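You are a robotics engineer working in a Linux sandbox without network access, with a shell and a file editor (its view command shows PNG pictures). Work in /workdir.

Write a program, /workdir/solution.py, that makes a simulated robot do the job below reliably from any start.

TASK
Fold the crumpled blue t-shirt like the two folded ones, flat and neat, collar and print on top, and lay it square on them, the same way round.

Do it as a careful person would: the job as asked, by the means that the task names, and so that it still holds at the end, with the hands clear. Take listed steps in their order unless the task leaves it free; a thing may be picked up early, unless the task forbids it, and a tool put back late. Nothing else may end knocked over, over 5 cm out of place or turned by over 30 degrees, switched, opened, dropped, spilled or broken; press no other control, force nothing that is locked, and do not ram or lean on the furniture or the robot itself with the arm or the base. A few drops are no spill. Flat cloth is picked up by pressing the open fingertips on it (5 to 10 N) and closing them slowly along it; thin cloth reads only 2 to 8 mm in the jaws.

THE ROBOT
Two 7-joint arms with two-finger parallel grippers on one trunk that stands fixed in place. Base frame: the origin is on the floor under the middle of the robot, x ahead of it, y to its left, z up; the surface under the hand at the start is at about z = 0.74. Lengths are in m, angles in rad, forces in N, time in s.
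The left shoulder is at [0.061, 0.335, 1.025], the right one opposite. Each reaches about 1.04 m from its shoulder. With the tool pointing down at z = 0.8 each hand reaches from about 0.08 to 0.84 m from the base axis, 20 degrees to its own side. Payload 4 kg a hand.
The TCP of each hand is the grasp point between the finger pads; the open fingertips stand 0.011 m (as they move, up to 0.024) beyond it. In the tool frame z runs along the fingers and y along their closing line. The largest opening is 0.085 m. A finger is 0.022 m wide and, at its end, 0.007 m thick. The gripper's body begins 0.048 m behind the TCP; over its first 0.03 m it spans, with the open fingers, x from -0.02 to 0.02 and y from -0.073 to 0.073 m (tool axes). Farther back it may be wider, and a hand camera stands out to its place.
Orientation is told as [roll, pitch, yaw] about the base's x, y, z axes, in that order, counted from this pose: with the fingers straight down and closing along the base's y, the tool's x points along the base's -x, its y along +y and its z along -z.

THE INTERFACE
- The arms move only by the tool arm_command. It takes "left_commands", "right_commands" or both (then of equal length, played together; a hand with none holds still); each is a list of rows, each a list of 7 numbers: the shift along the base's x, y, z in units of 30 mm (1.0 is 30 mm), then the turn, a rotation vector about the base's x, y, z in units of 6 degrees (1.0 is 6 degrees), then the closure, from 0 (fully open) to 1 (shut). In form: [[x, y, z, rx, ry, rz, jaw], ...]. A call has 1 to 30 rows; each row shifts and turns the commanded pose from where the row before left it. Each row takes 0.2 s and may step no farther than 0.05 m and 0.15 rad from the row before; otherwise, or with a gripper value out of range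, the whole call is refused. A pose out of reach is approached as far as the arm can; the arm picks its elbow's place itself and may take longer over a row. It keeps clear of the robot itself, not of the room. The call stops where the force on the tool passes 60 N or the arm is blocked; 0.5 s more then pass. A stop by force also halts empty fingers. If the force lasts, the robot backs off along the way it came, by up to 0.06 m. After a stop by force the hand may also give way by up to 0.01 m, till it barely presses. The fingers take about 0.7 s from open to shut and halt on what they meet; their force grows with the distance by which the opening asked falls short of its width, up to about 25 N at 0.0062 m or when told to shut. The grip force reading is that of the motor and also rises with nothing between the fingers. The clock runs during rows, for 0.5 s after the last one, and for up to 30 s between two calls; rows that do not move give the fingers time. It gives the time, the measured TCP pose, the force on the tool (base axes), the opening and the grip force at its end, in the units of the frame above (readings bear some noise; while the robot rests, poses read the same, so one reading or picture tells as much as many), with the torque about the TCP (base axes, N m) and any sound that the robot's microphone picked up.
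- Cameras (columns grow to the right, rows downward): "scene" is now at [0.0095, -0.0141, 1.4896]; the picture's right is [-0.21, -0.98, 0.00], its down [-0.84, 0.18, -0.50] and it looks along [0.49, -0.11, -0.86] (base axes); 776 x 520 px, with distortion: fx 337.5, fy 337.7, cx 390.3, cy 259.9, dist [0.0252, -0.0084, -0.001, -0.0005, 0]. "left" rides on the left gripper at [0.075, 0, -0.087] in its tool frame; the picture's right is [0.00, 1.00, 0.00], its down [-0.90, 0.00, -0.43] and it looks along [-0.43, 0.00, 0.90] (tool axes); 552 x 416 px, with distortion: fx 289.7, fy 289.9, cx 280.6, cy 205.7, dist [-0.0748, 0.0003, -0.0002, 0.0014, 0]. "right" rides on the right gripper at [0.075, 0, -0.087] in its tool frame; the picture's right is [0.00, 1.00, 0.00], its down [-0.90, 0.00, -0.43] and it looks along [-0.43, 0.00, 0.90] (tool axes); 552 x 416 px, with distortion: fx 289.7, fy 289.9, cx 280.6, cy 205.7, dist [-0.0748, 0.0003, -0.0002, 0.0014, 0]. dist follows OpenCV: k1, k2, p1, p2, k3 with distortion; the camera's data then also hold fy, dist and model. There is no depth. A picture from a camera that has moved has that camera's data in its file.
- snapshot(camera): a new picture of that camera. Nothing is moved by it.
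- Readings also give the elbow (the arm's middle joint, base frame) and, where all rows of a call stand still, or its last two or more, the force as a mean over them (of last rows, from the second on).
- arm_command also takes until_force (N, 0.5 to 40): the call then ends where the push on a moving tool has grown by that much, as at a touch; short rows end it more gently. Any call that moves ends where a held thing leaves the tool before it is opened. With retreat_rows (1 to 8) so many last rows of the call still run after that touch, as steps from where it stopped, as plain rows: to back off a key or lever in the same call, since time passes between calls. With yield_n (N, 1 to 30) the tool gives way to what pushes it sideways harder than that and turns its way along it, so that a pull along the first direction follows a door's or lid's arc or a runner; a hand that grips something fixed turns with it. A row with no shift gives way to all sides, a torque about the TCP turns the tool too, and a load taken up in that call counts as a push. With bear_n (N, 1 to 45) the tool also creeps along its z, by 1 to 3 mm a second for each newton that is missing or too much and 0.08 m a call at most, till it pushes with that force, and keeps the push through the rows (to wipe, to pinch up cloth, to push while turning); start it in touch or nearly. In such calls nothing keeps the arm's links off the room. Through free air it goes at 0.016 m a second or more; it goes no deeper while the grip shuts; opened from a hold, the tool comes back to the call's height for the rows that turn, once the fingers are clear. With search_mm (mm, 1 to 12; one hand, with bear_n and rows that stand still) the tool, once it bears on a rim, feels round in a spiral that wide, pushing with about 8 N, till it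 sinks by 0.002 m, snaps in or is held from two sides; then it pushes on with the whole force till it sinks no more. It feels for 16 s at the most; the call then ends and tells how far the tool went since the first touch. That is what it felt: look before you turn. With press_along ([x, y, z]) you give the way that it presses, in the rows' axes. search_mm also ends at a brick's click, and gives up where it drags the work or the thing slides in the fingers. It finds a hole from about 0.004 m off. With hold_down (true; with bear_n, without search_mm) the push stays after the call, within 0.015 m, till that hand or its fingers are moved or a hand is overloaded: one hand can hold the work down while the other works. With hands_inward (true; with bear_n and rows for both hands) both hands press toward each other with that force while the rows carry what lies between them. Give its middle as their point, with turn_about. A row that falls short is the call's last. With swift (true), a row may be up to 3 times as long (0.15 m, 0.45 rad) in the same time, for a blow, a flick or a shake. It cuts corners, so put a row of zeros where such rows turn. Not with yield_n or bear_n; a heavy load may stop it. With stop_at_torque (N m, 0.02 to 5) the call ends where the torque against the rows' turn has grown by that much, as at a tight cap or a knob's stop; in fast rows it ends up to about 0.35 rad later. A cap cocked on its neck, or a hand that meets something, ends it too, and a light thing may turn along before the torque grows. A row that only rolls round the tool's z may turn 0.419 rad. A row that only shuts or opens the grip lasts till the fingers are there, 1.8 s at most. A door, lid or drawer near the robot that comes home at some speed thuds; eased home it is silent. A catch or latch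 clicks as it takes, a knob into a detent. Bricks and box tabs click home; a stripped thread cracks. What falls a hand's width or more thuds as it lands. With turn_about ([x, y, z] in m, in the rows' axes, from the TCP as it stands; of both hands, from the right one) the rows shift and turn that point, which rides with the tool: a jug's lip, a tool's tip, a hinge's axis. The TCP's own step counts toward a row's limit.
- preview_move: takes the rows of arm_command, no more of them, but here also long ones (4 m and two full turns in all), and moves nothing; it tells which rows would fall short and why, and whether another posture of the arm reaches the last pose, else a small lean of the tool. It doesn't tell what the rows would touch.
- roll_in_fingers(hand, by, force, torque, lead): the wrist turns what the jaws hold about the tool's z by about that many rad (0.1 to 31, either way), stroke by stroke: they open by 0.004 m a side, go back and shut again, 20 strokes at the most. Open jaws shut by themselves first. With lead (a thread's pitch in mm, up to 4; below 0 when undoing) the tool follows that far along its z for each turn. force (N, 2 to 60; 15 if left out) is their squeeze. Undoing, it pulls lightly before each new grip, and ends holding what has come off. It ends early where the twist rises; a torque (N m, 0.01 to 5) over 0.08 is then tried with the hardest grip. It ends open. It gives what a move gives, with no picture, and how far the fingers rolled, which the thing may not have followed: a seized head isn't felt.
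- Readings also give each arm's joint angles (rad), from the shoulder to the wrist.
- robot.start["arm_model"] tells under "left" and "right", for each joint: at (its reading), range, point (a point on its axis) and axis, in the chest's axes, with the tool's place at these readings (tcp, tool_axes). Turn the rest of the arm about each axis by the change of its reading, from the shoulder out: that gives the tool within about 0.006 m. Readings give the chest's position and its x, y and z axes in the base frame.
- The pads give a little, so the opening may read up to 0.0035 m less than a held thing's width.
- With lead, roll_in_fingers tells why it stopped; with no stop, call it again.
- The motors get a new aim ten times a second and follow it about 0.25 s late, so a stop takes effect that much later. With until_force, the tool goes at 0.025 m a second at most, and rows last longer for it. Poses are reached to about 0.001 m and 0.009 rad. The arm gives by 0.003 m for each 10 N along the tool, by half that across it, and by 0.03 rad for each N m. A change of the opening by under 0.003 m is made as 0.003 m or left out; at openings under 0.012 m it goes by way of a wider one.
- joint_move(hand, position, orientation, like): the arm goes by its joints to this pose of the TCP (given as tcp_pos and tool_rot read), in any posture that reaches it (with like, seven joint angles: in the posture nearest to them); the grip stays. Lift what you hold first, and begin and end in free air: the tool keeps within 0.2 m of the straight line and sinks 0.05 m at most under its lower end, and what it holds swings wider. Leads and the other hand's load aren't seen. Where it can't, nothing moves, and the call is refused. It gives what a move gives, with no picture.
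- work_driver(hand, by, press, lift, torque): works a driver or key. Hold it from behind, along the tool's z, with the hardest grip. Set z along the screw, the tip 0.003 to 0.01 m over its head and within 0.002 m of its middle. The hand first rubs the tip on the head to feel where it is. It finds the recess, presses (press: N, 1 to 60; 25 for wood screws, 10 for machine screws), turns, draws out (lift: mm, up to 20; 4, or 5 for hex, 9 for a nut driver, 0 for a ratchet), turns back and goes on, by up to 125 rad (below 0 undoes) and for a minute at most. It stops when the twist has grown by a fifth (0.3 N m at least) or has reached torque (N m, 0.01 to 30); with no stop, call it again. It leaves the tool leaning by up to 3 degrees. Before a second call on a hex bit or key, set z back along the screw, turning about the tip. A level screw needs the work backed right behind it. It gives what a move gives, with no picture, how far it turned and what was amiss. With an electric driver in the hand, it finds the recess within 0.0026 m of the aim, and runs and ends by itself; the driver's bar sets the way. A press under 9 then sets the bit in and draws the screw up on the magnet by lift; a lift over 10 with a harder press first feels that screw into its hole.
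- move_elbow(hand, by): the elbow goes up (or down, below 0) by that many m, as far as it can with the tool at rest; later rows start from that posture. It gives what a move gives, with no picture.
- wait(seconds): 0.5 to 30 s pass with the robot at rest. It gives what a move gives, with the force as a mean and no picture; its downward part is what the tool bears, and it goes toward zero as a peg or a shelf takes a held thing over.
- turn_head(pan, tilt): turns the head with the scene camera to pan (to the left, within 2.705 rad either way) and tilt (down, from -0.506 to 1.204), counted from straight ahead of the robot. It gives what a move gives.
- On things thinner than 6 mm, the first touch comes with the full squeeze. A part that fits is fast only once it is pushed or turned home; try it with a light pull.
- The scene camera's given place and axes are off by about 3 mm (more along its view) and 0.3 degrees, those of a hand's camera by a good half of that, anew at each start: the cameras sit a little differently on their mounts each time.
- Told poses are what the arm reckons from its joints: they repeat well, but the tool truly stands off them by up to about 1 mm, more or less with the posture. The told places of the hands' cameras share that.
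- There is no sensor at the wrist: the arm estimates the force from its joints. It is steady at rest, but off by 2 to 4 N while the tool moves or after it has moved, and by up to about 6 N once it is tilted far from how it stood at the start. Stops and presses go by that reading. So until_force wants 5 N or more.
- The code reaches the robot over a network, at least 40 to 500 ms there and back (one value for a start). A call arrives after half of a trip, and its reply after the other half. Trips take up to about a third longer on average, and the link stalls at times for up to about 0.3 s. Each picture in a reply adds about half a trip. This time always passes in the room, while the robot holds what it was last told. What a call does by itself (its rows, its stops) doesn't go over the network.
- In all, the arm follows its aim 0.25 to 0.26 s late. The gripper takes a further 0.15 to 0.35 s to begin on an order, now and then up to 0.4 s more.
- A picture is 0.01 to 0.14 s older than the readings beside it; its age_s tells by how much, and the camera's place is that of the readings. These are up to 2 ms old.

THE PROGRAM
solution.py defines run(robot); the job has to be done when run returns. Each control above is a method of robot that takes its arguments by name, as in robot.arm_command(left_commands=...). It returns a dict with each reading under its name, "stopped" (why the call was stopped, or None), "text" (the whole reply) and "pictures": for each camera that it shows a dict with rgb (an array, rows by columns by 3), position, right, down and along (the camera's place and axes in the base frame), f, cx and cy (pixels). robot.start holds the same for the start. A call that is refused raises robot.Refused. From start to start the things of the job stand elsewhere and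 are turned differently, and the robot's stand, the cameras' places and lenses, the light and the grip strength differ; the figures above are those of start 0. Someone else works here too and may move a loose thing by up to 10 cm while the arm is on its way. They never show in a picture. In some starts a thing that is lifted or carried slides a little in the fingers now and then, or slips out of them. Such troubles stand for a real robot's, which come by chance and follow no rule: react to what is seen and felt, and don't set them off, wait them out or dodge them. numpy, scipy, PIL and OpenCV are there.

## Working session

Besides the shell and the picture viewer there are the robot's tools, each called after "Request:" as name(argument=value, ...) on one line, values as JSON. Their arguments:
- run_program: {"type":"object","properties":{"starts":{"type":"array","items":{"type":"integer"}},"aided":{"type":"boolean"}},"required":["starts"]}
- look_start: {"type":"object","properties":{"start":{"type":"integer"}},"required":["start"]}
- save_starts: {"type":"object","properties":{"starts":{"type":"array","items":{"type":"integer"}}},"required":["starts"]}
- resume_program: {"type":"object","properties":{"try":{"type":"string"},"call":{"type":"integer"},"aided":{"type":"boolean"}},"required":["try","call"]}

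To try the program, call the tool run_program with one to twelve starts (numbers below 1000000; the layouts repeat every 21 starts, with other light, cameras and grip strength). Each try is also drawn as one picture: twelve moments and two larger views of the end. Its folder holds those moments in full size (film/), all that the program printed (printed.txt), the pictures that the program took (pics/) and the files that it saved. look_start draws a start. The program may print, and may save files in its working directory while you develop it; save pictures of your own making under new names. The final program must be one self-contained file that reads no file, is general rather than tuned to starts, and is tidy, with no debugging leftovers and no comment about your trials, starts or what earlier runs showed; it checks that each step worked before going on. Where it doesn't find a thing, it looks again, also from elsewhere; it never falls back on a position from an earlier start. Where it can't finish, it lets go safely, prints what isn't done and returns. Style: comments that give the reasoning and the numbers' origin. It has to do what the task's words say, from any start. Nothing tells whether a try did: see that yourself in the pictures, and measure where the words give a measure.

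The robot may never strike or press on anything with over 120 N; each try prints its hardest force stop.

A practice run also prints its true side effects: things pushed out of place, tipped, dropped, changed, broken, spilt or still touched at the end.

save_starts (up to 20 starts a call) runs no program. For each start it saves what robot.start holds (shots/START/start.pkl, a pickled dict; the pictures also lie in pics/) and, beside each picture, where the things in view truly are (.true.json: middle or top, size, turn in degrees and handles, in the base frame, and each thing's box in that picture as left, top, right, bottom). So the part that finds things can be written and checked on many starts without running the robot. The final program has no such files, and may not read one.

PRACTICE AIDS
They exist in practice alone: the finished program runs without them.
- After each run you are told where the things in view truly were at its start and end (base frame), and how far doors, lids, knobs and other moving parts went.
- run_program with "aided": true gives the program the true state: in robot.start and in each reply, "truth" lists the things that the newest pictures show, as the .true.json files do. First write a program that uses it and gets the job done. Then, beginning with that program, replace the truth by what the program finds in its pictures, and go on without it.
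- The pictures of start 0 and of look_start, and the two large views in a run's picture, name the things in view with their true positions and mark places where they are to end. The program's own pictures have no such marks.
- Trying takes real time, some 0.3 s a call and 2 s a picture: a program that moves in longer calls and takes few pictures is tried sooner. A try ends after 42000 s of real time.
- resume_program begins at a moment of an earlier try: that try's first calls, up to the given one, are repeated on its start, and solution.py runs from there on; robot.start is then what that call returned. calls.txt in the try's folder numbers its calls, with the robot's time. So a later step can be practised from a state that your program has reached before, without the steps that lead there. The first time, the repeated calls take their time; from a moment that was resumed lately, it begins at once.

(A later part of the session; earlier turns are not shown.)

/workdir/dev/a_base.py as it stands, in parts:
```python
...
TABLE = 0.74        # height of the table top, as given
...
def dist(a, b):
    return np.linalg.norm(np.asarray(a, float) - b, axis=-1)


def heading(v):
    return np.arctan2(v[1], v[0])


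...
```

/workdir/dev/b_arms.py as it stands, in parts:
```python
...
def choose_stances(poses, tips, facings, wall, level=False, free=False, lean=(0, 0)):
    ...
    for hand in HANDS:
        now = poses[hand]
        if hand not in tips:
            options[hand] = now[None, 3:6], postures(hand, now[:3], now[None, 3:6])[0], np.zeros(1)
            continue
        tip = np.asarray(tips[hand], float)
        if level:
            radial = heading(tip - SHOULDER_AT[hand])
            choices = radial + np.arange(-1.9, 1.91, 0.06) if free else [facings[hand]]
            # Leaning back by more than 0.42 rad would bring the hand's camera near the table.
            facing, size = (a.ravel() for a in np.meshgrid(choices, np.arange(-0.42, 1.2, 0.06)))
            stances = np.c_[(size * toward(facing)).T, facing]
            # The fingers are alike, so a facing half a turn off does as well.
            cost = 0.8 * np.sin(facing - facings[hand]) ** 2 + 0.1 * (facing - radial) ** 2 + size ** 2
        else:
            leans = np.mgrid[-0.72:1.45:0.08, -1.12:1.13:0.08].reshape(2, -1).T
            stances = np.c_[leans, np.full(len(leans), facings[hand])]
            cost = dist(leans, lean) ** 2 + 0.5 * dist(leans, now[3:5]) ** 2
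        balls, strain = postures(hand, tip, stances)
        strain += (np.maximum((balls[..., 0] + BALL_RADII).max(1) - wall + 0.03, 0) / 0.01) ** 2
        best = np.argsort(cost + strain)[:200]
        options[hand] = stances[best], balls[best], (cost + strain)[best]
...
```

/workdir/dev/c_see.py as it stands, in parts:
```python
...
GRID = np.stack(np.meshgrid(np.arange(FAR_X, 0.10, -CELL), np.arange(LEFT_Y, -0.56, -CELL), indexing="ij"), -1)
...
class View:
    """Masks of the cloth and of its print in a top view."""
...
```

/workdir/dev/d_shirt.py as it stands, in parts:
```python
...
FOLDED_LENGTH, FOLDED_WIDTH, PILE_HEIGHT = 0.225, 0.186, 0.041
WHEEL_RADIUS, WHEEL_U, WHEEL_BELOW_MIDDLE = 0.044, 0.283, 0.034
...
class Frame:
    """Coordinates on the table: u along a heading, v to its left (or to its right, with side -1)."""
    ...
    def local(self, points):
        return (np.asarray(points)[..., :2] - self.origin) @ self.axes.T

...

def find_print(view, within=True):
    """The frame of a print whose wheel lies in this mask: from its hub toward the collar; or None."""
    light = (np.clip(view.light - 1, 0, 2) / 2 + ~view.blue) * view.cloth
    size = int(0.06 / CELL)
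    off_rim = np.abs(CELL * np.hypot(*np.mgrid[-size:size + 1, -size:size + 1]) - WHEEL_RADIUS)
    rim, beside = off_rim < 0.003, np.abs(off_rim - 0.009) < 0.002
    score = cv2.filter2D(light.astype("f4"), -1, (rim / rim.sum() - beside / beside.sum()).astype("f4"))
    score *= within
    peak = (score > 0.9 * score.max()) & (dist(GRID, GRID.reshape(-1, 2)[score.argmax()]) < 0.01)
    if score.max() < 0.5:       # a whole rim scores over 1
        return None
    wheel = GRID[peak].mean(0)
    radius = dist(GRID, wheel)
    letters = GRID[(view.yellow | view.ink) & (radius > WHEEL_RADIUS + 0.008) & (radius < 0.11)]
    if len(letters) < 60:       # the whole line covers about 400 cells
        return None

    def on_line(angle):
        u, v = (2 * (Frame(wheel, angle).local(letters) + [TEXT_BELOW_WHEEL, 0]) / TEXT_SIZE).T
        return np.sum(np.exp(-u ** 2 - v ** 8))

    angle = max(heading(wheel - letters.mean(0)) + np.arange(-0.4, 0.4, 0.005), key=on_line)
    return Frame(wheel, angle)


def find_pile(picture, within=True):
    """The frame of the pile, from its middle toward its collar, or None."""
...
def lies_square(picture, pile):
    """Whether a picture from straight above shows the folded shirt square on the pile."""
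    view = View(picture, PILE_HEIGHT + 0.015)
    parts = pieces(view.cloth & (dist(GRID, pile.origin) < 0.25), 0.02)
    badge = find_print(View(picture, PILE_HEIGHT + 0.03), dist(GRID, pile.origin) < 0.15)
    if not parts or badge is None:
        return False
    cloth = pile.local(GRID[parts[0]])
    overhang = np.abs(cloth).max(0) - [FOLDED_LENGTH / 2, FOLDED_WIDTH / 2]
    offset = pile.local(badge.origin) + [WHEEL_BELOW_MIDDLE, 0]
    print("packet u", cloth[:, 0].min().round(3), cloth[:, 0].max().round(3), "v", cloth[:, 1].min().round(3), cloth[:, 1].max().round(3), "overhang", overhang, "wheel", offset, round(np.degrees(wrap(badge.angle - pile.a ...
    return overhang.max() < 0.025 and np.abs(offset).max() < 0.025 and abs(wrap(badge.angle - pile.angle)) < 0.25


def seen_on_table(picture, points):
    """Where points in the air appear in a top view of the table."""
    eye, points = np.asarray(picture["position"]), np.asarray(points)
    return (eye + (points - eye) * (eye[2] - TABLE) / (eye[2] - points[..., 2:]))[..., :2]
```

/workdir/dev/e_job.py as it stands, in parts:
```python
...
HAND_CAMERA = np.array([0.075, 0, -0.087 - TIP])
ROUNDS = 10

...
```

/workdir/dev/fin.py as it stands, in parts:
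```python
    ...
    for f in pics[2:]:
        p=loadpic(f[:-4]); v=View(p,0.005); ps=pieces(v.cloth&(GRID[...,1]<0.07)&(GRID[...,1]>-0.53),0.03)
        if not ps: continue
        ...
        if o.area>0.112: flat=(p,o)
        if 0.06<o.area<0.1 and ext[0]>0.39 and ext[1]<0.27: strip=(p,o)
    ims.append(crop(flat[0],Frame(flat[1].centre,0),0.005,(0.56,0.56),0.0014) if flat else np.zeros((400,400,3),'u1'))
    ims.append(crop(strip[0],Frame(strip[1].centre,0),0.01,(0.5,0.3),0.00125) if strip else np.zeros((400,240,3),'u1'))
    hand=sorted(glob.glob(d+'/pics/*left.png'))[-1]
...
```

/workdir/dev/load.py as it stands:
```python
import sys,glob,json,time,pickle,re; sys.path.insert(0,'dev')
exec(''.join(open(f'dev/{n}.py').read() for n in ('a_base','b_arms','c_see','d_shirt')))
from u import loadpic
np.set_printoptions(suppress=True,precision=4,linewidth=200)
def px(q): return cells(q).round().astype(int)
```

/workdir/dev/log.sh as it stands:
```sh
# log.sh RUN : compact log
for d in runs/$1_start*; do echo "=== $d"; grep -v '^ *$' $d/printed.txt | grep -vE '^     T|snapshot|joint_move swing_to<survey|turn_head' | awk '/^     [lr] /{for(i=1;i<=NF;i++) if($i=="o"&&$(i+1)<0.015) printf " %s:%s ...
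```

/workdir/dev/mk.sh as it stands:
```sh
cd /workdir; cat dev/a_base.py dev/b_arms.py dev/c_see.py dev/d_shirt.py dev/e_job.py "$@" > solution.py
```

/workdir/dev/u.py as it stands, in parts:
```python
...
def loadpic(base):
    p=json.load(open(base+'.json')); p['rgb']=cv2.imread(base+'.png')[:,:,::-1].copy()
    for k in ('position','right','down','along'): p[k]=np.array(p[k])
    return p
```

```bash
cd /workdir; python3 - <<'EOF'
p='dev/b_arms.py'; s=open(p).read()
s=s.replace("if free else [facings[hand]]","if free else facings[hand] + np.arange(-0.3, 0.31, 0.1)")
s=s.replace("cost = 0.8 * np.sin(facing","cost = (0.8 if free else 20) * np.sin(facing")
open(p,'w').write(s)
EOF
sh dev/mk.sh; python3 dev/fake2.py 5 4 | cut -c1-170; sh dev/mk.sh dev/z_debug.py; P=runs/014_start9/pics; python3 dev/fake.py 9 $P/006_scene.png $P/010_scene.png $P/017_scene.png $P/019_scene.png $P/025_scene.png $P/034_scene.png $P/034_scene.png $P/039_scene.png $P/043_left.png $P/046_scene.png 2>&1 | grep -v '^ *$' | grep -v '^     [lr] ' | cut -c1-220
```

```text
5 side -1 pile [0.68 0.25] 8
side lay -1.0 ink 99 span 0.30067125762003943
   strip [ 0.54 -0.  ]
    ['peek'] clear 0.055 ['left limit 0.88']
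5 side 1 pile [0.68 0.25] 8
side lay -1.0 ink 99 span 0.3006753236530411
   strip [ 0.54 -0.05]
    ['peek'] clear 0.053 ['left limit 0.88']
4 side -1 pile [0.71 0.19] -19
side lay -1.0 ink 99 span 0.3006659275674582
   strip [0.43 0.  ]
4 side 1 pile [0.71 0.19] -19
side lay -1.0 ink 99 span 0.30066592756745814
   strip [ 0.43 -0.08]
q [-0.161  0.454 -0.024  1.341 -0.045  1.     0.159]
#1 [0s t=0.0] joint_move swing_to<survey<work  
q [ 0.446  0.539  0.074  1.136  0.101  1.144 -0.415]
#2 [0s t=0.0] joint_move swing_to<survey<work  
#3 [0s t=0.0] turn_head snapshot<search<survey<work  
#4 [0s t=0.0] snapshot snapshot<search<survey<work  
pile [0.448 0.227] 14.108153952913677 front 0.2479999999999991
#5 [0s t=3.6] arm_command play<pinch<take_ends 13 
     WARN right limit 0.87
#6 [0s t=7.8] arm_command play<take_ends<open_up 16 
#7 [0s t=7.8] snapshot snapshot<search<look<take_ends  
#8 [1s t=11.4] arm_command play<pinch<take_ends 13 
#9 [1s t=13.8] arm_command play<stretch_and_lay<open_up 7 
     WARN left limit 0.86
#10 [1s t=16.2] arm_command stretch_and_lay<open_up<work 7 
span 0.525
#11 [1s t=19.8] arm_command play<stretch_and_lay<open_up 13 
#12 [1s t=19.8] snapshot snapshot<search<look<open_up  
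#13 [1s t=21.6] arm_command play<open_up<work 4 
#14 [1s t=21.6] snapshot snapshot<work  
pile now (array([0.447, 0.227]), np.float64(13.961794716143107))
#15 [2s t=25.0] arm_command play<pinch<pinch_corners 12 
side lay -1.0 ink 180 span 0.3067575829302441
#16 [2s t=31.2] arm_command play<lay_by_side<work 26 
#17 [2s t=33.6] arm_command park<lay_by_side<work 7 
#18 [2s t=33.6] snapshot snapshot<work  
pile now (array([0.448, 0.226]), np.float64(13.920411813177504))
body 1 [0.463 0.033] -77.0 seen [ 0.035  0.006  0.343  1.682 -0.077] error 4.2 area 0.1337
body 1 [0.452 0.022] -72.0 seen [ 0.022  0.027  0.343  1.682 -0.077] error 4.8 area 0.1337
body -1 [0.487 0.021] -81.0 seen [ 0.005  0.024  0.357  1.612 -0.085] error 1.7 area 0.1337
body -1 [0.472 0.028] -75.4 seen [ 0.014  0.015  0.357  1.612 -0.085] error 1.0 area 0.1337
#19 [2s t=37.4] arm_command play<pinch<fold_sides 14 
#20 [3s t=42.0] arm_command play<fold_sides<work 18 
#21 [3s t=46.0] arm_command play<fold_sides<work 15 
#22 [3s t=48.4] arm_command park<fold_sides<work 7 
#23 [3s t=48.4] snapshot snapshot<work  
pile now (array([0.448, 0.227]), np.float64(14.191238477761296))
strip [ 0.38  -0.069] -1.1 L [0.095 0.097 0.102 0.104 0.104 0.103 0.094 0.096 0.097 0.097 0.095 0.094] R [-0.1   -0.099 -0.099 -0.098 -0.098 -0.099 -0.099 -0.098 -0.098 -0.097 -0.097 -0.094] 
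   strip measures [ 0.195  0.008  0.006 -0.021  0.106  0.422 -0.018 -0.012  0.007] error 13.0 area 0.0831
#24 [4s t=52.4] arm_command play<pinch<halve_and_stack 15 
#25 [4s t=55.0] arm_command play<halve_and_stack<work 8 
#26 [4s t=55.0] snapshot snapshot<halve_and_stack<work  
pile now (array([0.448, 0.227]), np.float64(14.191238477761296))
#27 [4s t=58.2] arm_command play<halve_and_stack<work 11 
#28 [4s t=58.2] snapshot snapshot<halve_and_stack<work  
#29 [4s t=61.8] arm_command play<halve_and_stack<work 13 
#30 [5s t=65.6] arm_command play<peek<work 14 
#31 [5s t=65.6] snapshot peek<work  
#32 [5s t=69.8] arm_command play<pinch<take_off_pile 16 
#33 [5s t=71.2] arm_command play<take_off_pile<work 2 
#34 [5s t=72.6] arm_command park<clear<take_off_pile 2 
     WARN left limit 0.88
#35 [5s t=79.4] arm_command park<clear<take_off_pile 29 
#36 [5s t=79.4] snapshot snapshot<work  
pile now (array([0.437, 0.214]), np.float64(19.15458754022461))
#37 [5s t=79.4] snapshot snapshot<search<work  
#38 [5s t=79.4] turn_head snapshot<search<work  
#39 [5s t=79.4] snapshot snapshot<search<work  
#40 [5s t=79.4] turn_head snapshot<search<work  
#41 [5s t=79.4] snapshot snapshot<search<work  
#42 [5s t=79.4] turn_head snapshot<search<work  
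#43 [6s t=79.4] snapshot snapshot<search<work  
Not done: the shirt is not in sight
#44 [6s t=80.8] arm_command park<clear 2 
```

```bash
cd /workdir; cat > dev/t15.py <<'EOF'
exec(open('dev/load.py').read())
ims=[]
for d in sorted(sum([glob.glob(f'runs/{a}*') for a in sys.argv[1:]],[])):
    pics=sorted(glob.glob(d+'/pics/*scene.png')); pile=find_pile(loadpic(pics[1][:-4]))
    for f in sorted(glob.glob(d+'/pics/*left.png'))[1:]:
        p=loadpic(f[:-4]); print(f, lies_square(p,pile))
        v=View(p,PILE_HEIGHT+0.03); c,r=px(pile.origin); sl=np.s_[max(r-100,0):r+100,c-100:c+100]
        im=np.hstack([v.rgb[sl][...,::-1]]+[np.dstack([m[sl]*255]*3).astype('u1') for m in (v.blue,v.cloth,v.ink,v.yellow)]); ims.append(cv2.resize(im,(1500,300)))
cv2.imwrite('dev/m.jpg',np.vstack(ims))
EOF
python3 dev/t15.py 014
```

```text
packet u -0.129 0.102 v -0.121 0.117 overhang [0.017  0.0277] wheel [-0.0287 -0.0259] 21.2
runs/014_start10/pics/046_left.png False
packet u -0.13 0.114 v -0.106 0.135 overhang [0.018  0.0415] wheel [-0.02   -0.0119] 14.2
runs/014_start16/pics/052_left.png False
runs/014_start9/pics/043_left.png False
```

View /workdir/dev/m.jpg

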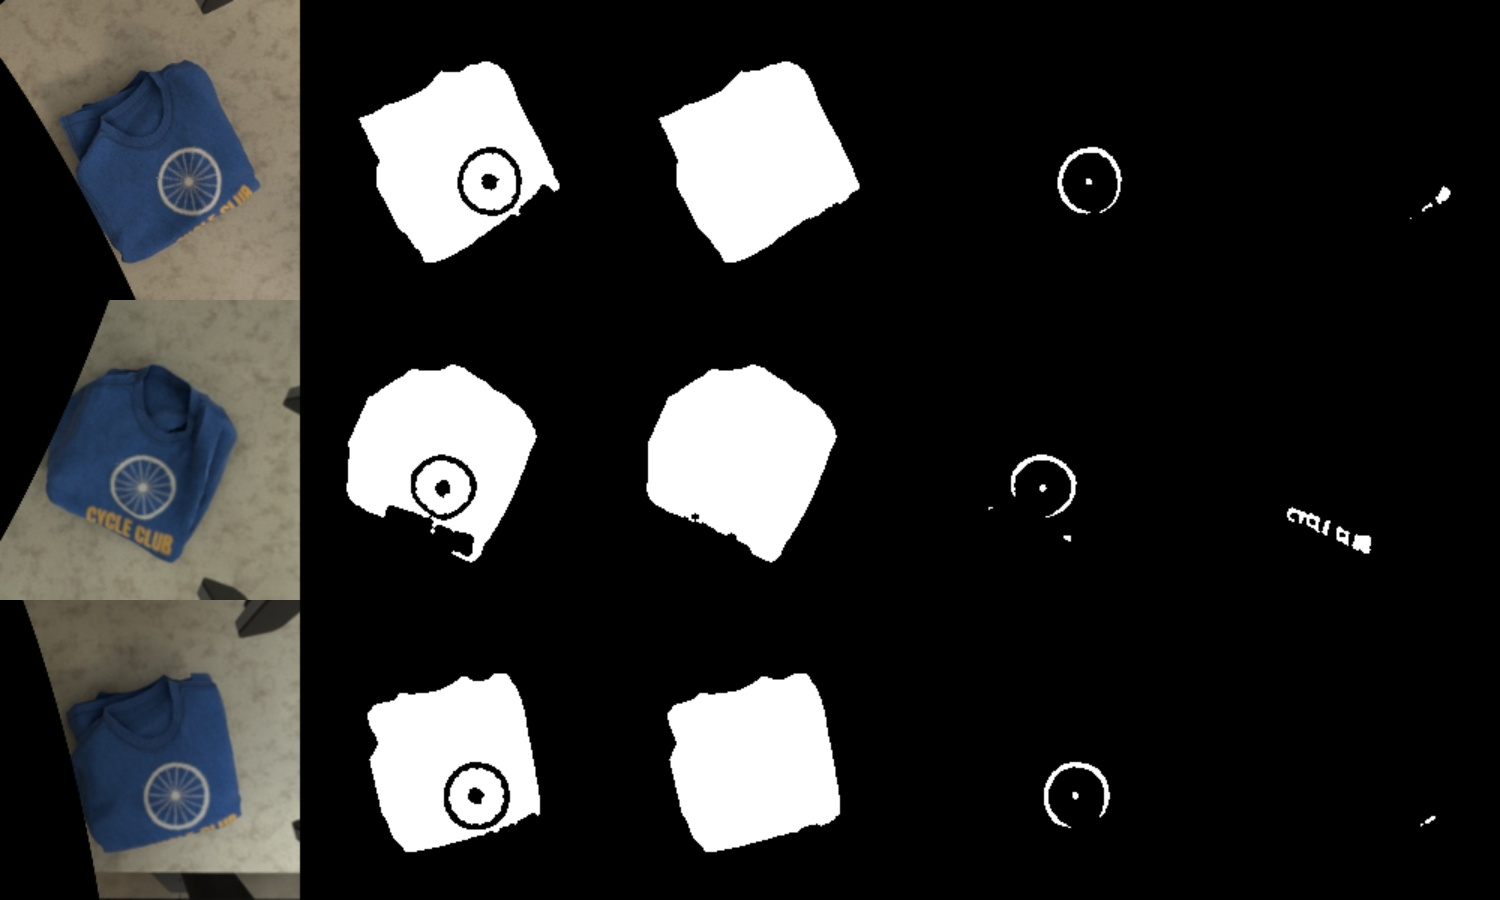

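```bash
cd /workdir; python3 - <<'EOF'
p='dev/d_shirt.py'; s=open(p).read()
s=s.replace('''def find_print(view, within=True):
    """The frame of a print whose wheel lies in this mask: from its hub toward the collar; or None."""
''','''def find_wheel(view, within):
    """The hub of the print's wheel within this mask, or None: a light ring with dark cloth beside it."""
''')
s=s.replace('''    if score.max() < 0.5:       # a whole rim scores over 1
        return None
    wheel = GRID[peak].mean(0)
''','''    return GRID[peak].mean(0) if score.max() > 0.5 else None       # a whole rim scores over 1


def find_print(view, within=True):
    """The frame of a print whose wheel lies in this mask: from its hub toward the collar; or None."""
    wheel = find_wheel(view, within)
    if wheel is None:
        return None
''')
a=s.index('    badge = find_print(View(picture, PILE_HEIGHT + 0.03)'); b=s.index('def seen_on_table')
s=s[:a]+'''    wheel = find_wheel(View(picture, PILE_HEIGHT + 0.03), dist(GRID, pile.origin) < 0.15)
    if not parts or wheel is None:
        return False
    cloth = pile.local(GRID[parts[0]])
    overhang = np.abs(cloth).max(0) - [FOLDED_LENGTH / 2, FOLDED_WIDTH / 2]
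    offset = pile.local(wheel) + [WHEEL_BELOW_MIDDLE, 0]
    print("packet u", cloth[:, 0].min().round(3), cloth[:, 0].max().round(3), "v", cloth[:, 1].min().round(3), cloth[:, 1].max().round(3), "overhang", overhang, "wheel", offset)  #DEV
    return overhang.max() < 0.025 and np.abs(offset).max() < 0.025


'''+s[b:]
open(p,'w').write(s)
EOF
sed -i 's/^ROUNDS = 10/ROUNDS = 9/' dev/e_job.py; python3 dev/t15.py 014; sh dev/mk.sh dev/z_debug.py
```

```text
packet u -0.129 0.102 v -0.121 0.117 overhang [0.017  0.0277] wheel [-0.0287 -0.0259]
runs/014_start10/pics/046_left.png False
packet u -0.13 0.114 v -0.106 0.135 overhang [0.018  0.0415] wheel [-0.02   -0.0119]
runs/014_start16/pics/052_left.png False
packet u -0.127 0.097 v -0.115 0.113 overhang [0.014 0.022] wheel [-0.0336 -0.0201]
runs/014_start9/pics/043_left.png False
```

Request:
run_program(starts=[5,9,18,13], aided=true)

```text
start 5: the program ran to its end; ended at 108 s after 34 calls; force stops 0; side effects: none; picture: runs/015_start5/film.png
truly, at the start (base frame, m): blue t-shirt middle [0.681, -0.101, 0.765], its own corners (two of the hem, then the upper outer ends) [[0.62, -0.13, 0.742], [0.69, -0.124, 0.767], [0.628, -0.037, 0.741], [0.693, -0.18, 0.741]], the middle of its top edge [0.716, -0.006, 0.741], 20% lying open; folded blue t-shirt middle [0.685, 0.242, 0.771], turned -82.0 degrees; folded blue t-shirt middle [0.687, 0.239, 0.75], turned -84.0 degrees; hub axle middle [0.225, -0.58, 0.833], turned 180.0 degrees
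truly, at the end (base frame, m): blue t-shirt middle [0.675, 0.255, 0.792], its own corners (two of the hem, then the upper outer ends) [[0.735, 0.373, 0.745], [0.744, 0.207, 0.794], [0.74, 0.271, 0.788], [0.766, 0.328, 0.783]], the middle of its top edge [0.801, 0.253, 0.784], 33% lying open; folded blue t-shirt middle [0.685, 0.242, 0.771], turned -82.0 degrees; folded blue t-shirt middle [0.687, 0.239, 0.75], turned -84.0 degrees

start 9: the program ran to its end; ended at 116 s after 33 calls; force stops 0; side effects: none; picture: runs/015_start9/film.png
truly, at the start (base frame, m): blue t-shirt middle [0.516, -0.107, 0.765], its own corners (two of the hem, then the upper outer ends) [[0.454, -0.081, 0.742], [0.505, -0.129, 0.767], [0.527, -0.024, 0.741], [0.466, -0.169, 0.741]], the middle of its top edge [0.61, -0.068, 0.741], 21% lying open; folded blue t-shirt middle [0.442, 0.222, 0.771], turned -75.0 degrees; folded blue t-shirt middle [0.444, 0.22, 0.75], turned -78.0 degrees
truly, at the end (base frame, m): blue t-shirt middle [0.43, 0.223, 0.794], its own corners (two of the hem, then the upper outer ends) [[0.507, 0.35, 0.773], [0.514, 0.221, 0.79], [0.491, 0.28, 0.789], [0.471, 0.198, 0.795]], the middle of its top edge [0.542, 0.258, 0.783], 29% lying open; folded blue t-shirt middle [0.442, 0.222, 0.771], turned -75.0 degrees; folded blue t-shirt middle [0.444, 0.22, 0.75], turned -78.0 degrees

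start 18: the program ran to its end; ended at 117 s after 34 calls; force stops 0; side effects: none; picture: runs/015_start18/film.png
truly, at the start (base frame, m): blue t-shirt middle [0.357, -0.097, 0.765], its own corners (two of the hem, then the upper outer ends) [[0.293, -0.12, 0.742], [0.363, -0.121, 0.767], [0.31, -0.028, 0.741], [0.361, -0.177, 0.741]], the middle of its top edge [0.401, -0.006, 0.741], 21% lying open; folded blue t-shirt middle [0.398, 0.209, 0.771], turned -64.0 degrees; folded blue t-shirt middle [0.4, 0.198, 0.75], turned -66.0 degrees
truly, at the end (base frame, m): blue t-shirt middle [0.382, 0.221, 0.79], its own corners (two of the hem, then the upper outer ends) [[0.39, 0.335, 0.744], [0.476, 0.191, 0.785], [0.453, 0.27, 0.783], [0.442, 0.3, 0.783]], the middle of its top edge [0.505, 0.272, 0.785], 33% lying open; folded blue t-shirt middle [0.393, 0.207, 0.771], turned -64.0 degrees; folded blue t-shirt middle [0.395, 0.196, 0.75], turned -66.0 degrees

start 13: the program ran to its end; ended at 124 s after 34 calls; force stops 0; side effects: none; picture: runs/015_start13/film.png
truly, at the start (base frame, m): blue t-shirt middle [0.476, -0.107, 0.765], its own corners (two of the hem, then the upper outer ends) [[0.408, -0.104, 0.742], [0.473, -0.132, 0.767], [0.459, -0.025, 0.741], [0.449, -0.183, 0.741]], the middle of its top edge [0.551, -0.039, 0.741], 20% lying open; folded blue t-shirt middle [0.569, 0.189, 0.771], turned -69.0 degrees; folded blue t-shirt middle [0.571, 0.183, 0.75], turned -72.0 degrees
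truly, at the end (base frame, m): blue t-shirt middle [0.563, 0.178, 0.793], its own corners (two of the hem, then the upper outer ends) [[0.634, 0.308, 0.785], [0.675, 0.13, 0.784], [0.662, 0.202, 0.788], [0.582, 0.217, 0.787]], the middle of its top edge [0.658, 0.228, 0.789], 33% lying open; folded blue t-shirt middle [0.569, 0.189, 0.771], turned -69.0 degrees; folded blue t-shirt middle [0.571, 0.183, 0.75], turned -72.0 degrees
```

```bash
cd /workdir; sh dev/log.sh 015 | grep -vE '^body|^pile now' | cut -c1-250 | grep -E "===|halve|strip|packet|!!|Setback|Not done|side lay|stopped in.*(blocked|60)|fold_sides"; sed -i 's/ext\[0\]>0.39 and ext\[1\]<0.27/ext[0]>0.39 and ext[1]<0.33/; s/ims.append(crop(strip\[0\],Frame(strip\[1\].centre,0)/ims.append(crop(strip[0],Frame(strip[1].centre,np.arctan(np.polyfit(*strip[1].points.T,1)[0]*1.2))/; s/GRID\[...,1\]<0.07/GRID[...,1]<0.1/' dev/fin.py; python3 dev/fin.py 015
```

```text
=== runs/015_start13
side lay -1.0 ink 57 span 0.2833586210252349
#19 [81.4] pinch<fold_sides 14  l:0.0048/25.8 r:0.0036/25.6
#20 [86.1] fold_sides 18  l:0.0044/25.7 r:0.0032/25.7
#21 [90.3] fold_sides 15  l:0.0044/26.1 r:0.0032/25.5
#22 [93.9] park<fold_sides 7 
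strip [ 0.375 -0.067] -17.0 L [0.089 0.097 0.097 0.09  0.086 0.084 0.082 0.082 0.082 0.081 0.081 0.082] R [-0.093 -0.092 -0.09  -0.089 -0.089 -0.086 -0.085 -0.085 -0.085 
   strip measures [ 0.169  0.014  0.008 -0.006  0.314  0.405 -0.025 -0.026  0.025] error 30.4 area 0.0719
#24 [103.8] pinch<halve_and_stack 14  l:0.0044/25.9 r:0.004/25.6
#25 [106.2] halve_and_stack 8  l:0.0044/25.8 r:0.0036/26.0
#27 [110.9] halve_and_stack 13  l:0.0044/26.0 r:0.0036/26.6
#29 [115.0] halve_and_stack 13  l:0.0044/25.6 r:0.0036/26.1
packet u -0.119 0.109 v -0.121 0.122 overhang [0.007 0.029] wheel [-0.013 -0.011]
Not done: the shirt lies on the pile, but not square
=== runs/015_start18
side lay -1.0 ink 206 span 0.28284852610317096
#19 [76.0] pinch<fold_sides 14  l:0.0031/35.9 r:0.0031/36.0
#20 [80.7] fold_sides 18  l:0.0031/36.2 r:0.0031/36.0
#21 [84.8] fold_sides 15  l:0.0031/35.9 r:0.0031/35.8
#22 [88.4] park<fold_sides 8 
strip [ 0.37  -0.093] -15.7 L [0.088 0.086 0.08  0.076 0.078 0.08  0.083 0.083 0.083 0.082 0.078 0.078] R [-0.086 -0.084 -0.082 -0.082 -0.081 -0.08  -0.079 -0.078 -0.079 
   strip measures [ 0.162  0.006  0.004 -0.004 -0.006  0.433  0.002 -0.009  0.009] error 6.7 area 0.0695
#24 [95.0] pinch<halve_and_stack 14  l:0.0043/35.5 r:0.0041/35.7
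#25 [98.2] halve_and_stack 8  l:0.0043/35.7 r:0.0041/35.5
#27 [102.1] halve_and_stack 13  l:0.0043/35.7 r:0.0041/35.9
#29 [106.1] halve_and_stack 14  l:0.0041/36.0 r:0.0036/35.4
packet u -0.121 0.127 v -0.095 0.121 overhang [0.015 0.028] wheel [0.002 0.003]
Not done: the shirt lies on the pile, but not square
=== runs/015_start5
side lay -1.0 ink 79 span 0.2571445329443898
#19 [69.1] pinch<fold_sides 14  l:0.0036/27.4 r:0.0036/27.8
#20 [74.5] fold_sides 18  l:0.0036/27.9 r:0.0036/27.9
#21 [78.6] fold_sides 15  l:0.0032/27.8 r:0.0036/27.4
#22 [82.0] park<fold_sides 7 
strip [ 0.537 -0.009] -15.0 L [0.088 0.076 0.083 0.084 0.085 0.084 0.083 0.082 0.081 0.079 0.077 0.076] R [-0.087 -0.084 -0.083 -0.083 -0.083 -0.081 -0.08  -0.079 -0.079 
   strip measures [ 0.162  0.006  0.007  0.003  0.053  0.421 -0.012 -0.007  0.004] error 7.7 area 0.0678
#24 [88.0] pinch<halve_and_stack 15  l:0.004/27.5 r:0.0065/20.6
#25 [91.1] halve_and_stack 8  l:0.0036/27.8 r:0.0061/18.4
#27 [94.5] halve_and_stack 11  l:0.0036/27.8 r:0.0061/18.2
#29 [98.1] halve_and_stack 13  l:0.0036/27.7 r:0.0061/18.5
packet u -0.122 0.121 v -0.105 0.123 overhang [0.009 0.03 ] wheel [ 0.007 -0.004]
Not done: the shirt lies on the pile, but not square
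=== runs/015_start9
side lay -1.0 ink 81 span 0.29160931599545165
#19 [79.7] pinch<fold_sides 14  l:0.0032/37.7 r:0.0032/37.7
#20 [85.1] fold_sides 18  l:0.0032/37.8 r:0.0032/37.5
#21 [89.1] fold_sides 15  l:0.0032/37.9 r:0.0032/37.8
#22 [92.5] park<fold_sides 7 
strip [ 0.379 -0.06 ] -14.4 L [0.078 0.081 0.084 0.085 0.085 0.083 0.082 0.081 0.081 0.08  0.078 0.079] R [-0.082 -0.084 -0.084 -0.082 -0.08  -0.081 -0.081 -0.081 -0.08  
   strip measures [ 0.163  0.004  0.003 -0.007  0.104  0.419 -0.022 -0.022  0.019] error 11.9 area 0.069
#24 [99.0] pinch<halve_and_stack 14  l:0.0043/38.3 r:0.0043/37.7
#25 [101.3] halve_and_stack 8  l:0.0043/38.3 r:0.0043/37.3
#27 [105.0] halve_and_stack 12  l:0.0043/37.9 r:0.004/38.1
#29 [108.8] halve_and_stack 13  l:0.0043/37.8 r:0.004/37.3
packet u -0.121 0.113 v -0.095 0.105 overhang [0.008 0.012] wheel [-0.007 -0.009]
015_start13 seen pile [ 0.002 -0.001] top 0.821 neck [0.097 0.005] box [[0.093, -0.116], [0.105, 0.099], [-0.108, 0.09], [-0.11, -0.085]] own [[0.103, 0.088, 0.003], [0.078, -0.093, 0.002], [0.091, -0.021, 0.006], [0.022, 0.021, 0.005]]
015_start18 seen pile [0.004 0.003] top 0.817 neck [0.129 0.009] box [[0.109, -0.093], [0.086, 0.118], [-0.114, 0.079], [-0.107, -0.079]] own [[0.053, 0.116, -0.038], [0.068, -0.051, 0.003], [0.082, 0.03, 0.001], [0.085, 0.062, 0.001]]
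015_start5 seen pile [-0.002  0.003] top 0.818 neck [ 0.116 -0.005] box [[0.099, -0.097], [0.066, 0.144], [-0.111, 0.092], [-0.118, -0.082]] own [[0.068, 0.123, -0.037], [0.054, -0.043, 0.012], [0.059, 0.021, 0.006], [0.092, 0.074, 0.001]]
015_start9 seen pile [0.007 0.003] top 0.817 neck [0.106 0.009] box [[0.106, -0.084], [0.096, 0.107], [-0.104, 0.083], [-0.108, -0.084]] own [[0.096, 0.107, -0.009], [0.069, -0.02, 0.008], [0.062, 0.043, 0.007], [0.022, -0.031, 0.013]]
```

View /workdir/dev/m.jpg

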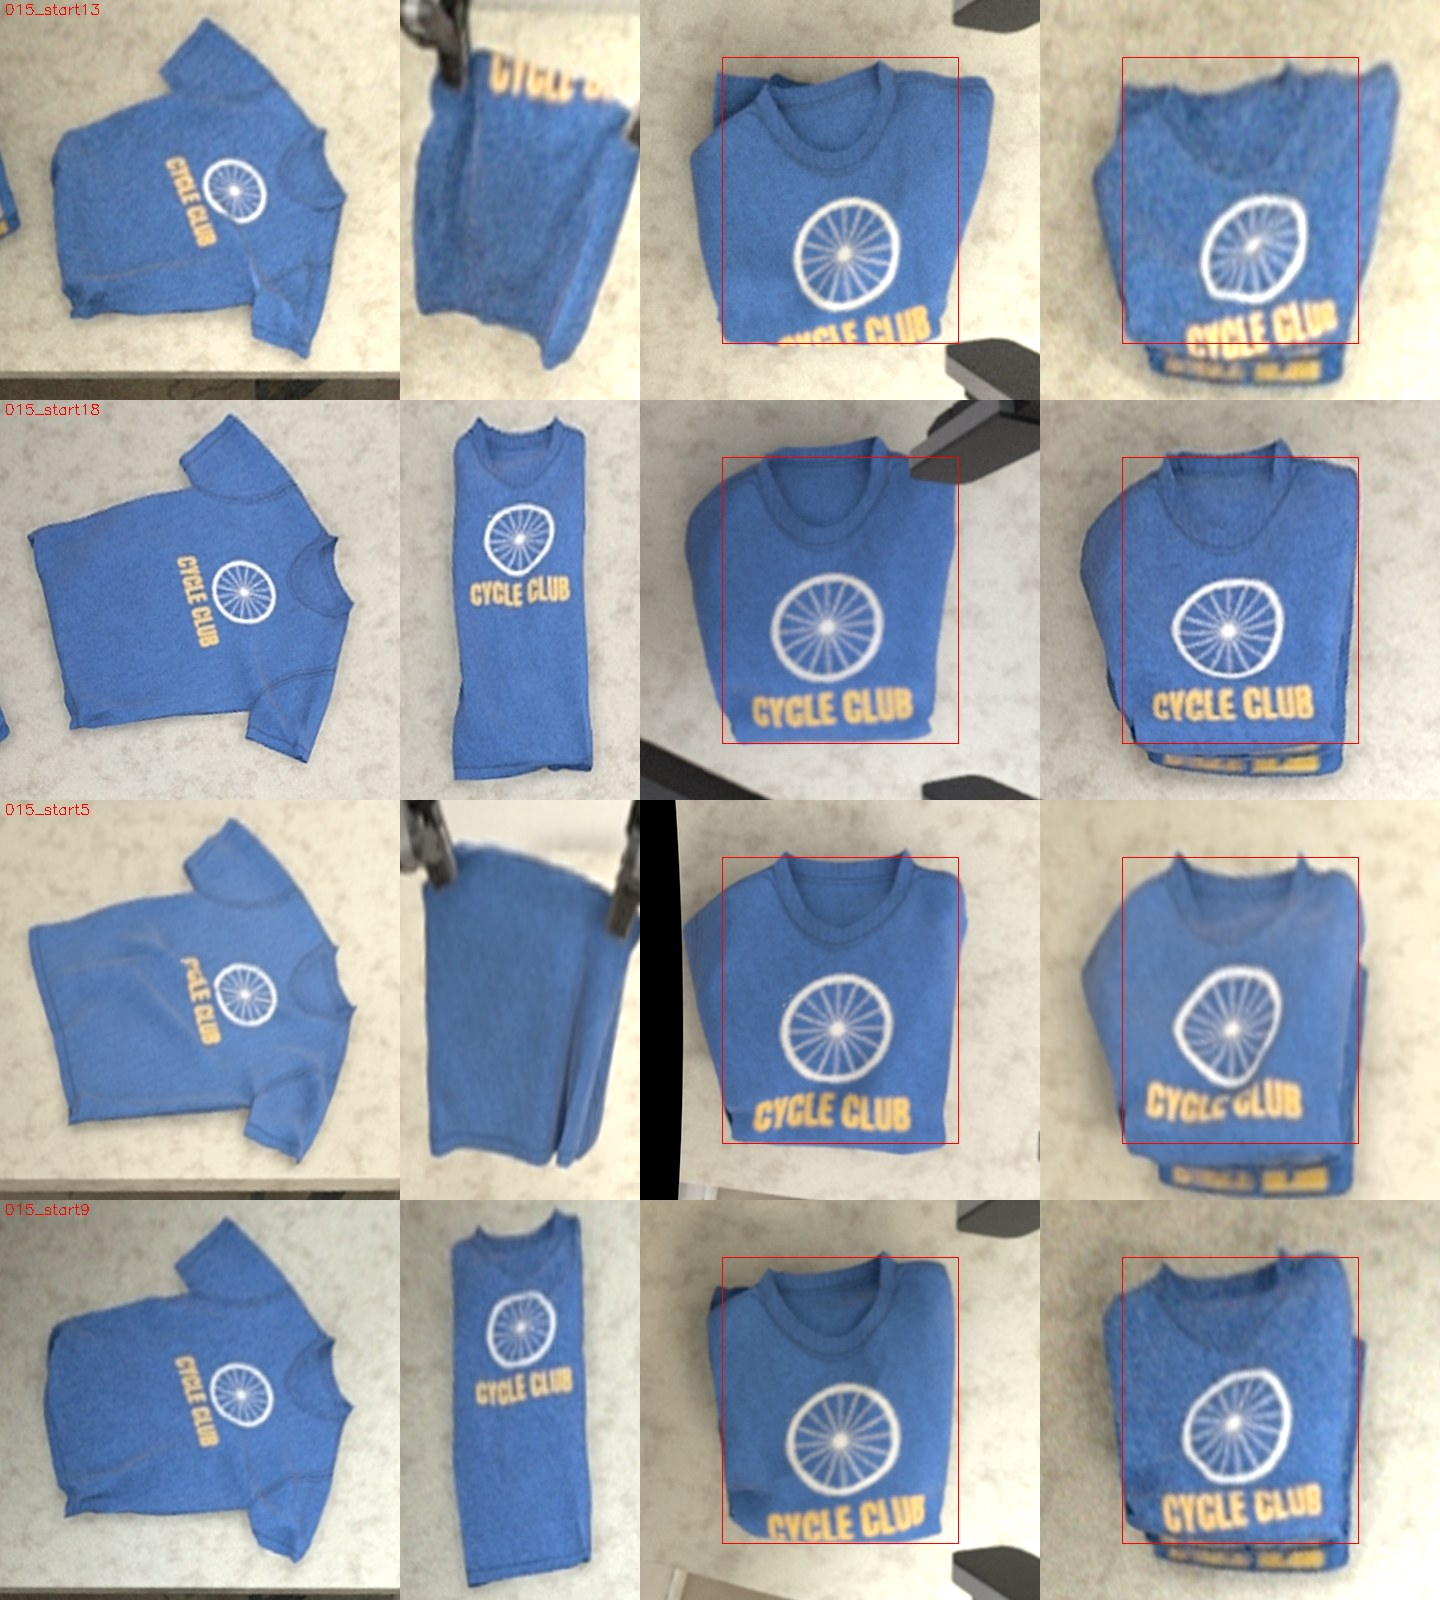

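```bash
cd /workdir; cat > dev/t16.py <<'EOF'
exec(open('dev/load.py').read())
import ast
ims=[]
for d in sorted(sum([glob.glob(f'runs/{a}*') for a in sys.argv[1:]],[])):
    L=open(d+'/printed.txt').read().split('\n'); tips={}; print(d); on=False
    for l in L:
        m=re.match(r'     ([lr]) \[(.*?)\]',l)
        if m: tips[m[1]]=np.array(m[2].split(),float)
        if 'pinch<halve' in l: on=True
        if l.startswith('     T [['): last=l
        if l.startswith('     T [[') and on and 'peek' not in prev or ('pinch<halve' in prev and l.startswith('     r')):
            m=re.findall(r"T (\[\[.*?\]\]) (\[.*?\]) (\S+) (\S+) box (.*)",last)[0]
            mid=(tips['l']+tips['r'])/2; fr=Frame(mid[:2],heading(tips['l']-tips['r'])-np.pi/2)
            P=np.vstack([ast.literal_eval(m[0]),ast.literal_eval(m[1])]); print('  span %.3f h %.3f'%(dist(tips['l'],tips['r']),mid[2]-TABLE),np.c_[fr.local(P),P[:,2]-mid[2]].round(3).tolist())
        if l.startswith('#'): prev=l
        if not on: prev=''
        if 'peek' in l: break
    pics=sorted(glob.glob(d+'/pics/*scene.png'))
    ims.append(np.hstack([cv2.resize(cv2.imread(f)[40:340,200:500],(600,600),interpolation=cv2.INTER_CUBIC) for f in pics[-3:-1]]))
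cv2.imwrite('dev/m.jpg',np.vstack([np.hstack(ims[:2]),np.hstack(ims[2:])])[::1,::1])
EOF
sed -i 's/^ims=\[\]/ims=[]; prev=""/' dev/t16.py; python3 dev/t16.py 015; python3 -c "
import cv2; i=cv2.imread('dev/m.jpg'); cv2.imwrite('dev/m.jpg',cv2.resize(i,(1800,900)))"
```

```text
runs/015_start13
  span 0.145 h 0.004 [[-0.225, 0.054, -0.0], [-0.185, -0.046, 0.003], [0.138, 0.065, 0.011], [0.079, -0.044, -0.003], [0.211, 0.005, -0.002]]
  span 0.150 h 0.280 [[-0.018, 0.081, -0.21], [-0.026, -0.076, -0.185], [-0.012, 0.003, -0.18], [-0.018, 0.012, -0.122], [0.018, 0.018, -0.197]]
  span 0.149 h 0.221 [[-0.014, 0.085, -0.21], [-0.015, -0.078, -0.188], [0.004, -0.019, -0.19], [-0.008, 0.027, -0.132], [0.038, 0.009, -0.194]]
runs/015_start18
  span 0.135 h 0.004 [[-0.191, 0.029, -0.002], [-0.184, -0.042, 0.002], [0.143, 0.056, 0.011], [0.116, -0.059, -0.003], [0.233, -0.002, 0.001]]
  span 0.144 h 0.278 [[-0.019, 0.074, -0.178], [-0.018, -0.053, -0.176], [0.001, 0.024, -0.172], [-0.021, 0.004, -0.169], [0.029, 0.011, -0.228]]
  span 0.144 h 0.220 [[-0.019, 0.102, -0.18], [-0.014, -0.061, -0.172], [0.002, 0.015, -0.171], [-0.011, 0.039, -0.182], [0.03, -0.009, -0.218]]
runs/015_start5
  span 0.137 h 0.006 [[-0.199, 0.035, -0.004], [-0.192, -0.033, -0.005], [0.15, 0.049, 0.006], [0.127, -0.085, -0.005], [0.226, -0.017, -0.004]]
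  span 0.146 h 0.279 [[-0.005, 0.068, -0.194], [-0.011, -0.031, -0.169], [-0.0, 0.016, -0.166], [-0.013, 0.031, -0.185], [0.015, 0.01, -0.212]]
  span 0.145 h 0.222 [[-0.015, 0.108, -0.188], [0.015, -0.038, -0.162], [-0.009, 0.004, -0.161], [-0.002, 0.059, -0.194], [0.025, -0.023, -0.211]]
runs/015_start9
  span 0.139 h 0.005 [[-0.22, 0.022, -0.003], [-0.185, 0.004, -0.003], [0.147, 0.041, 0.0], [0.104, -0.065, -0.004], [0.212, -0.012, -0.003]]
  span 0.147 h 0.281 [[-0.004, 0.049, -0.202], [-0.02, -0.02, -0.18], [0.01, 0.036, -0.16], [-0.008, -0.043, -0.113], [0.03, 0.02, -0.202]]
  span 0.145 h 0.222 [[-0.0, 0.075, -0.203], [-0.021, -0.024, -0.175], [0.02, 0.033, -0.157], [-0.005, -0.038, -0.12], [0.042, 0.005, -0.203]]
```

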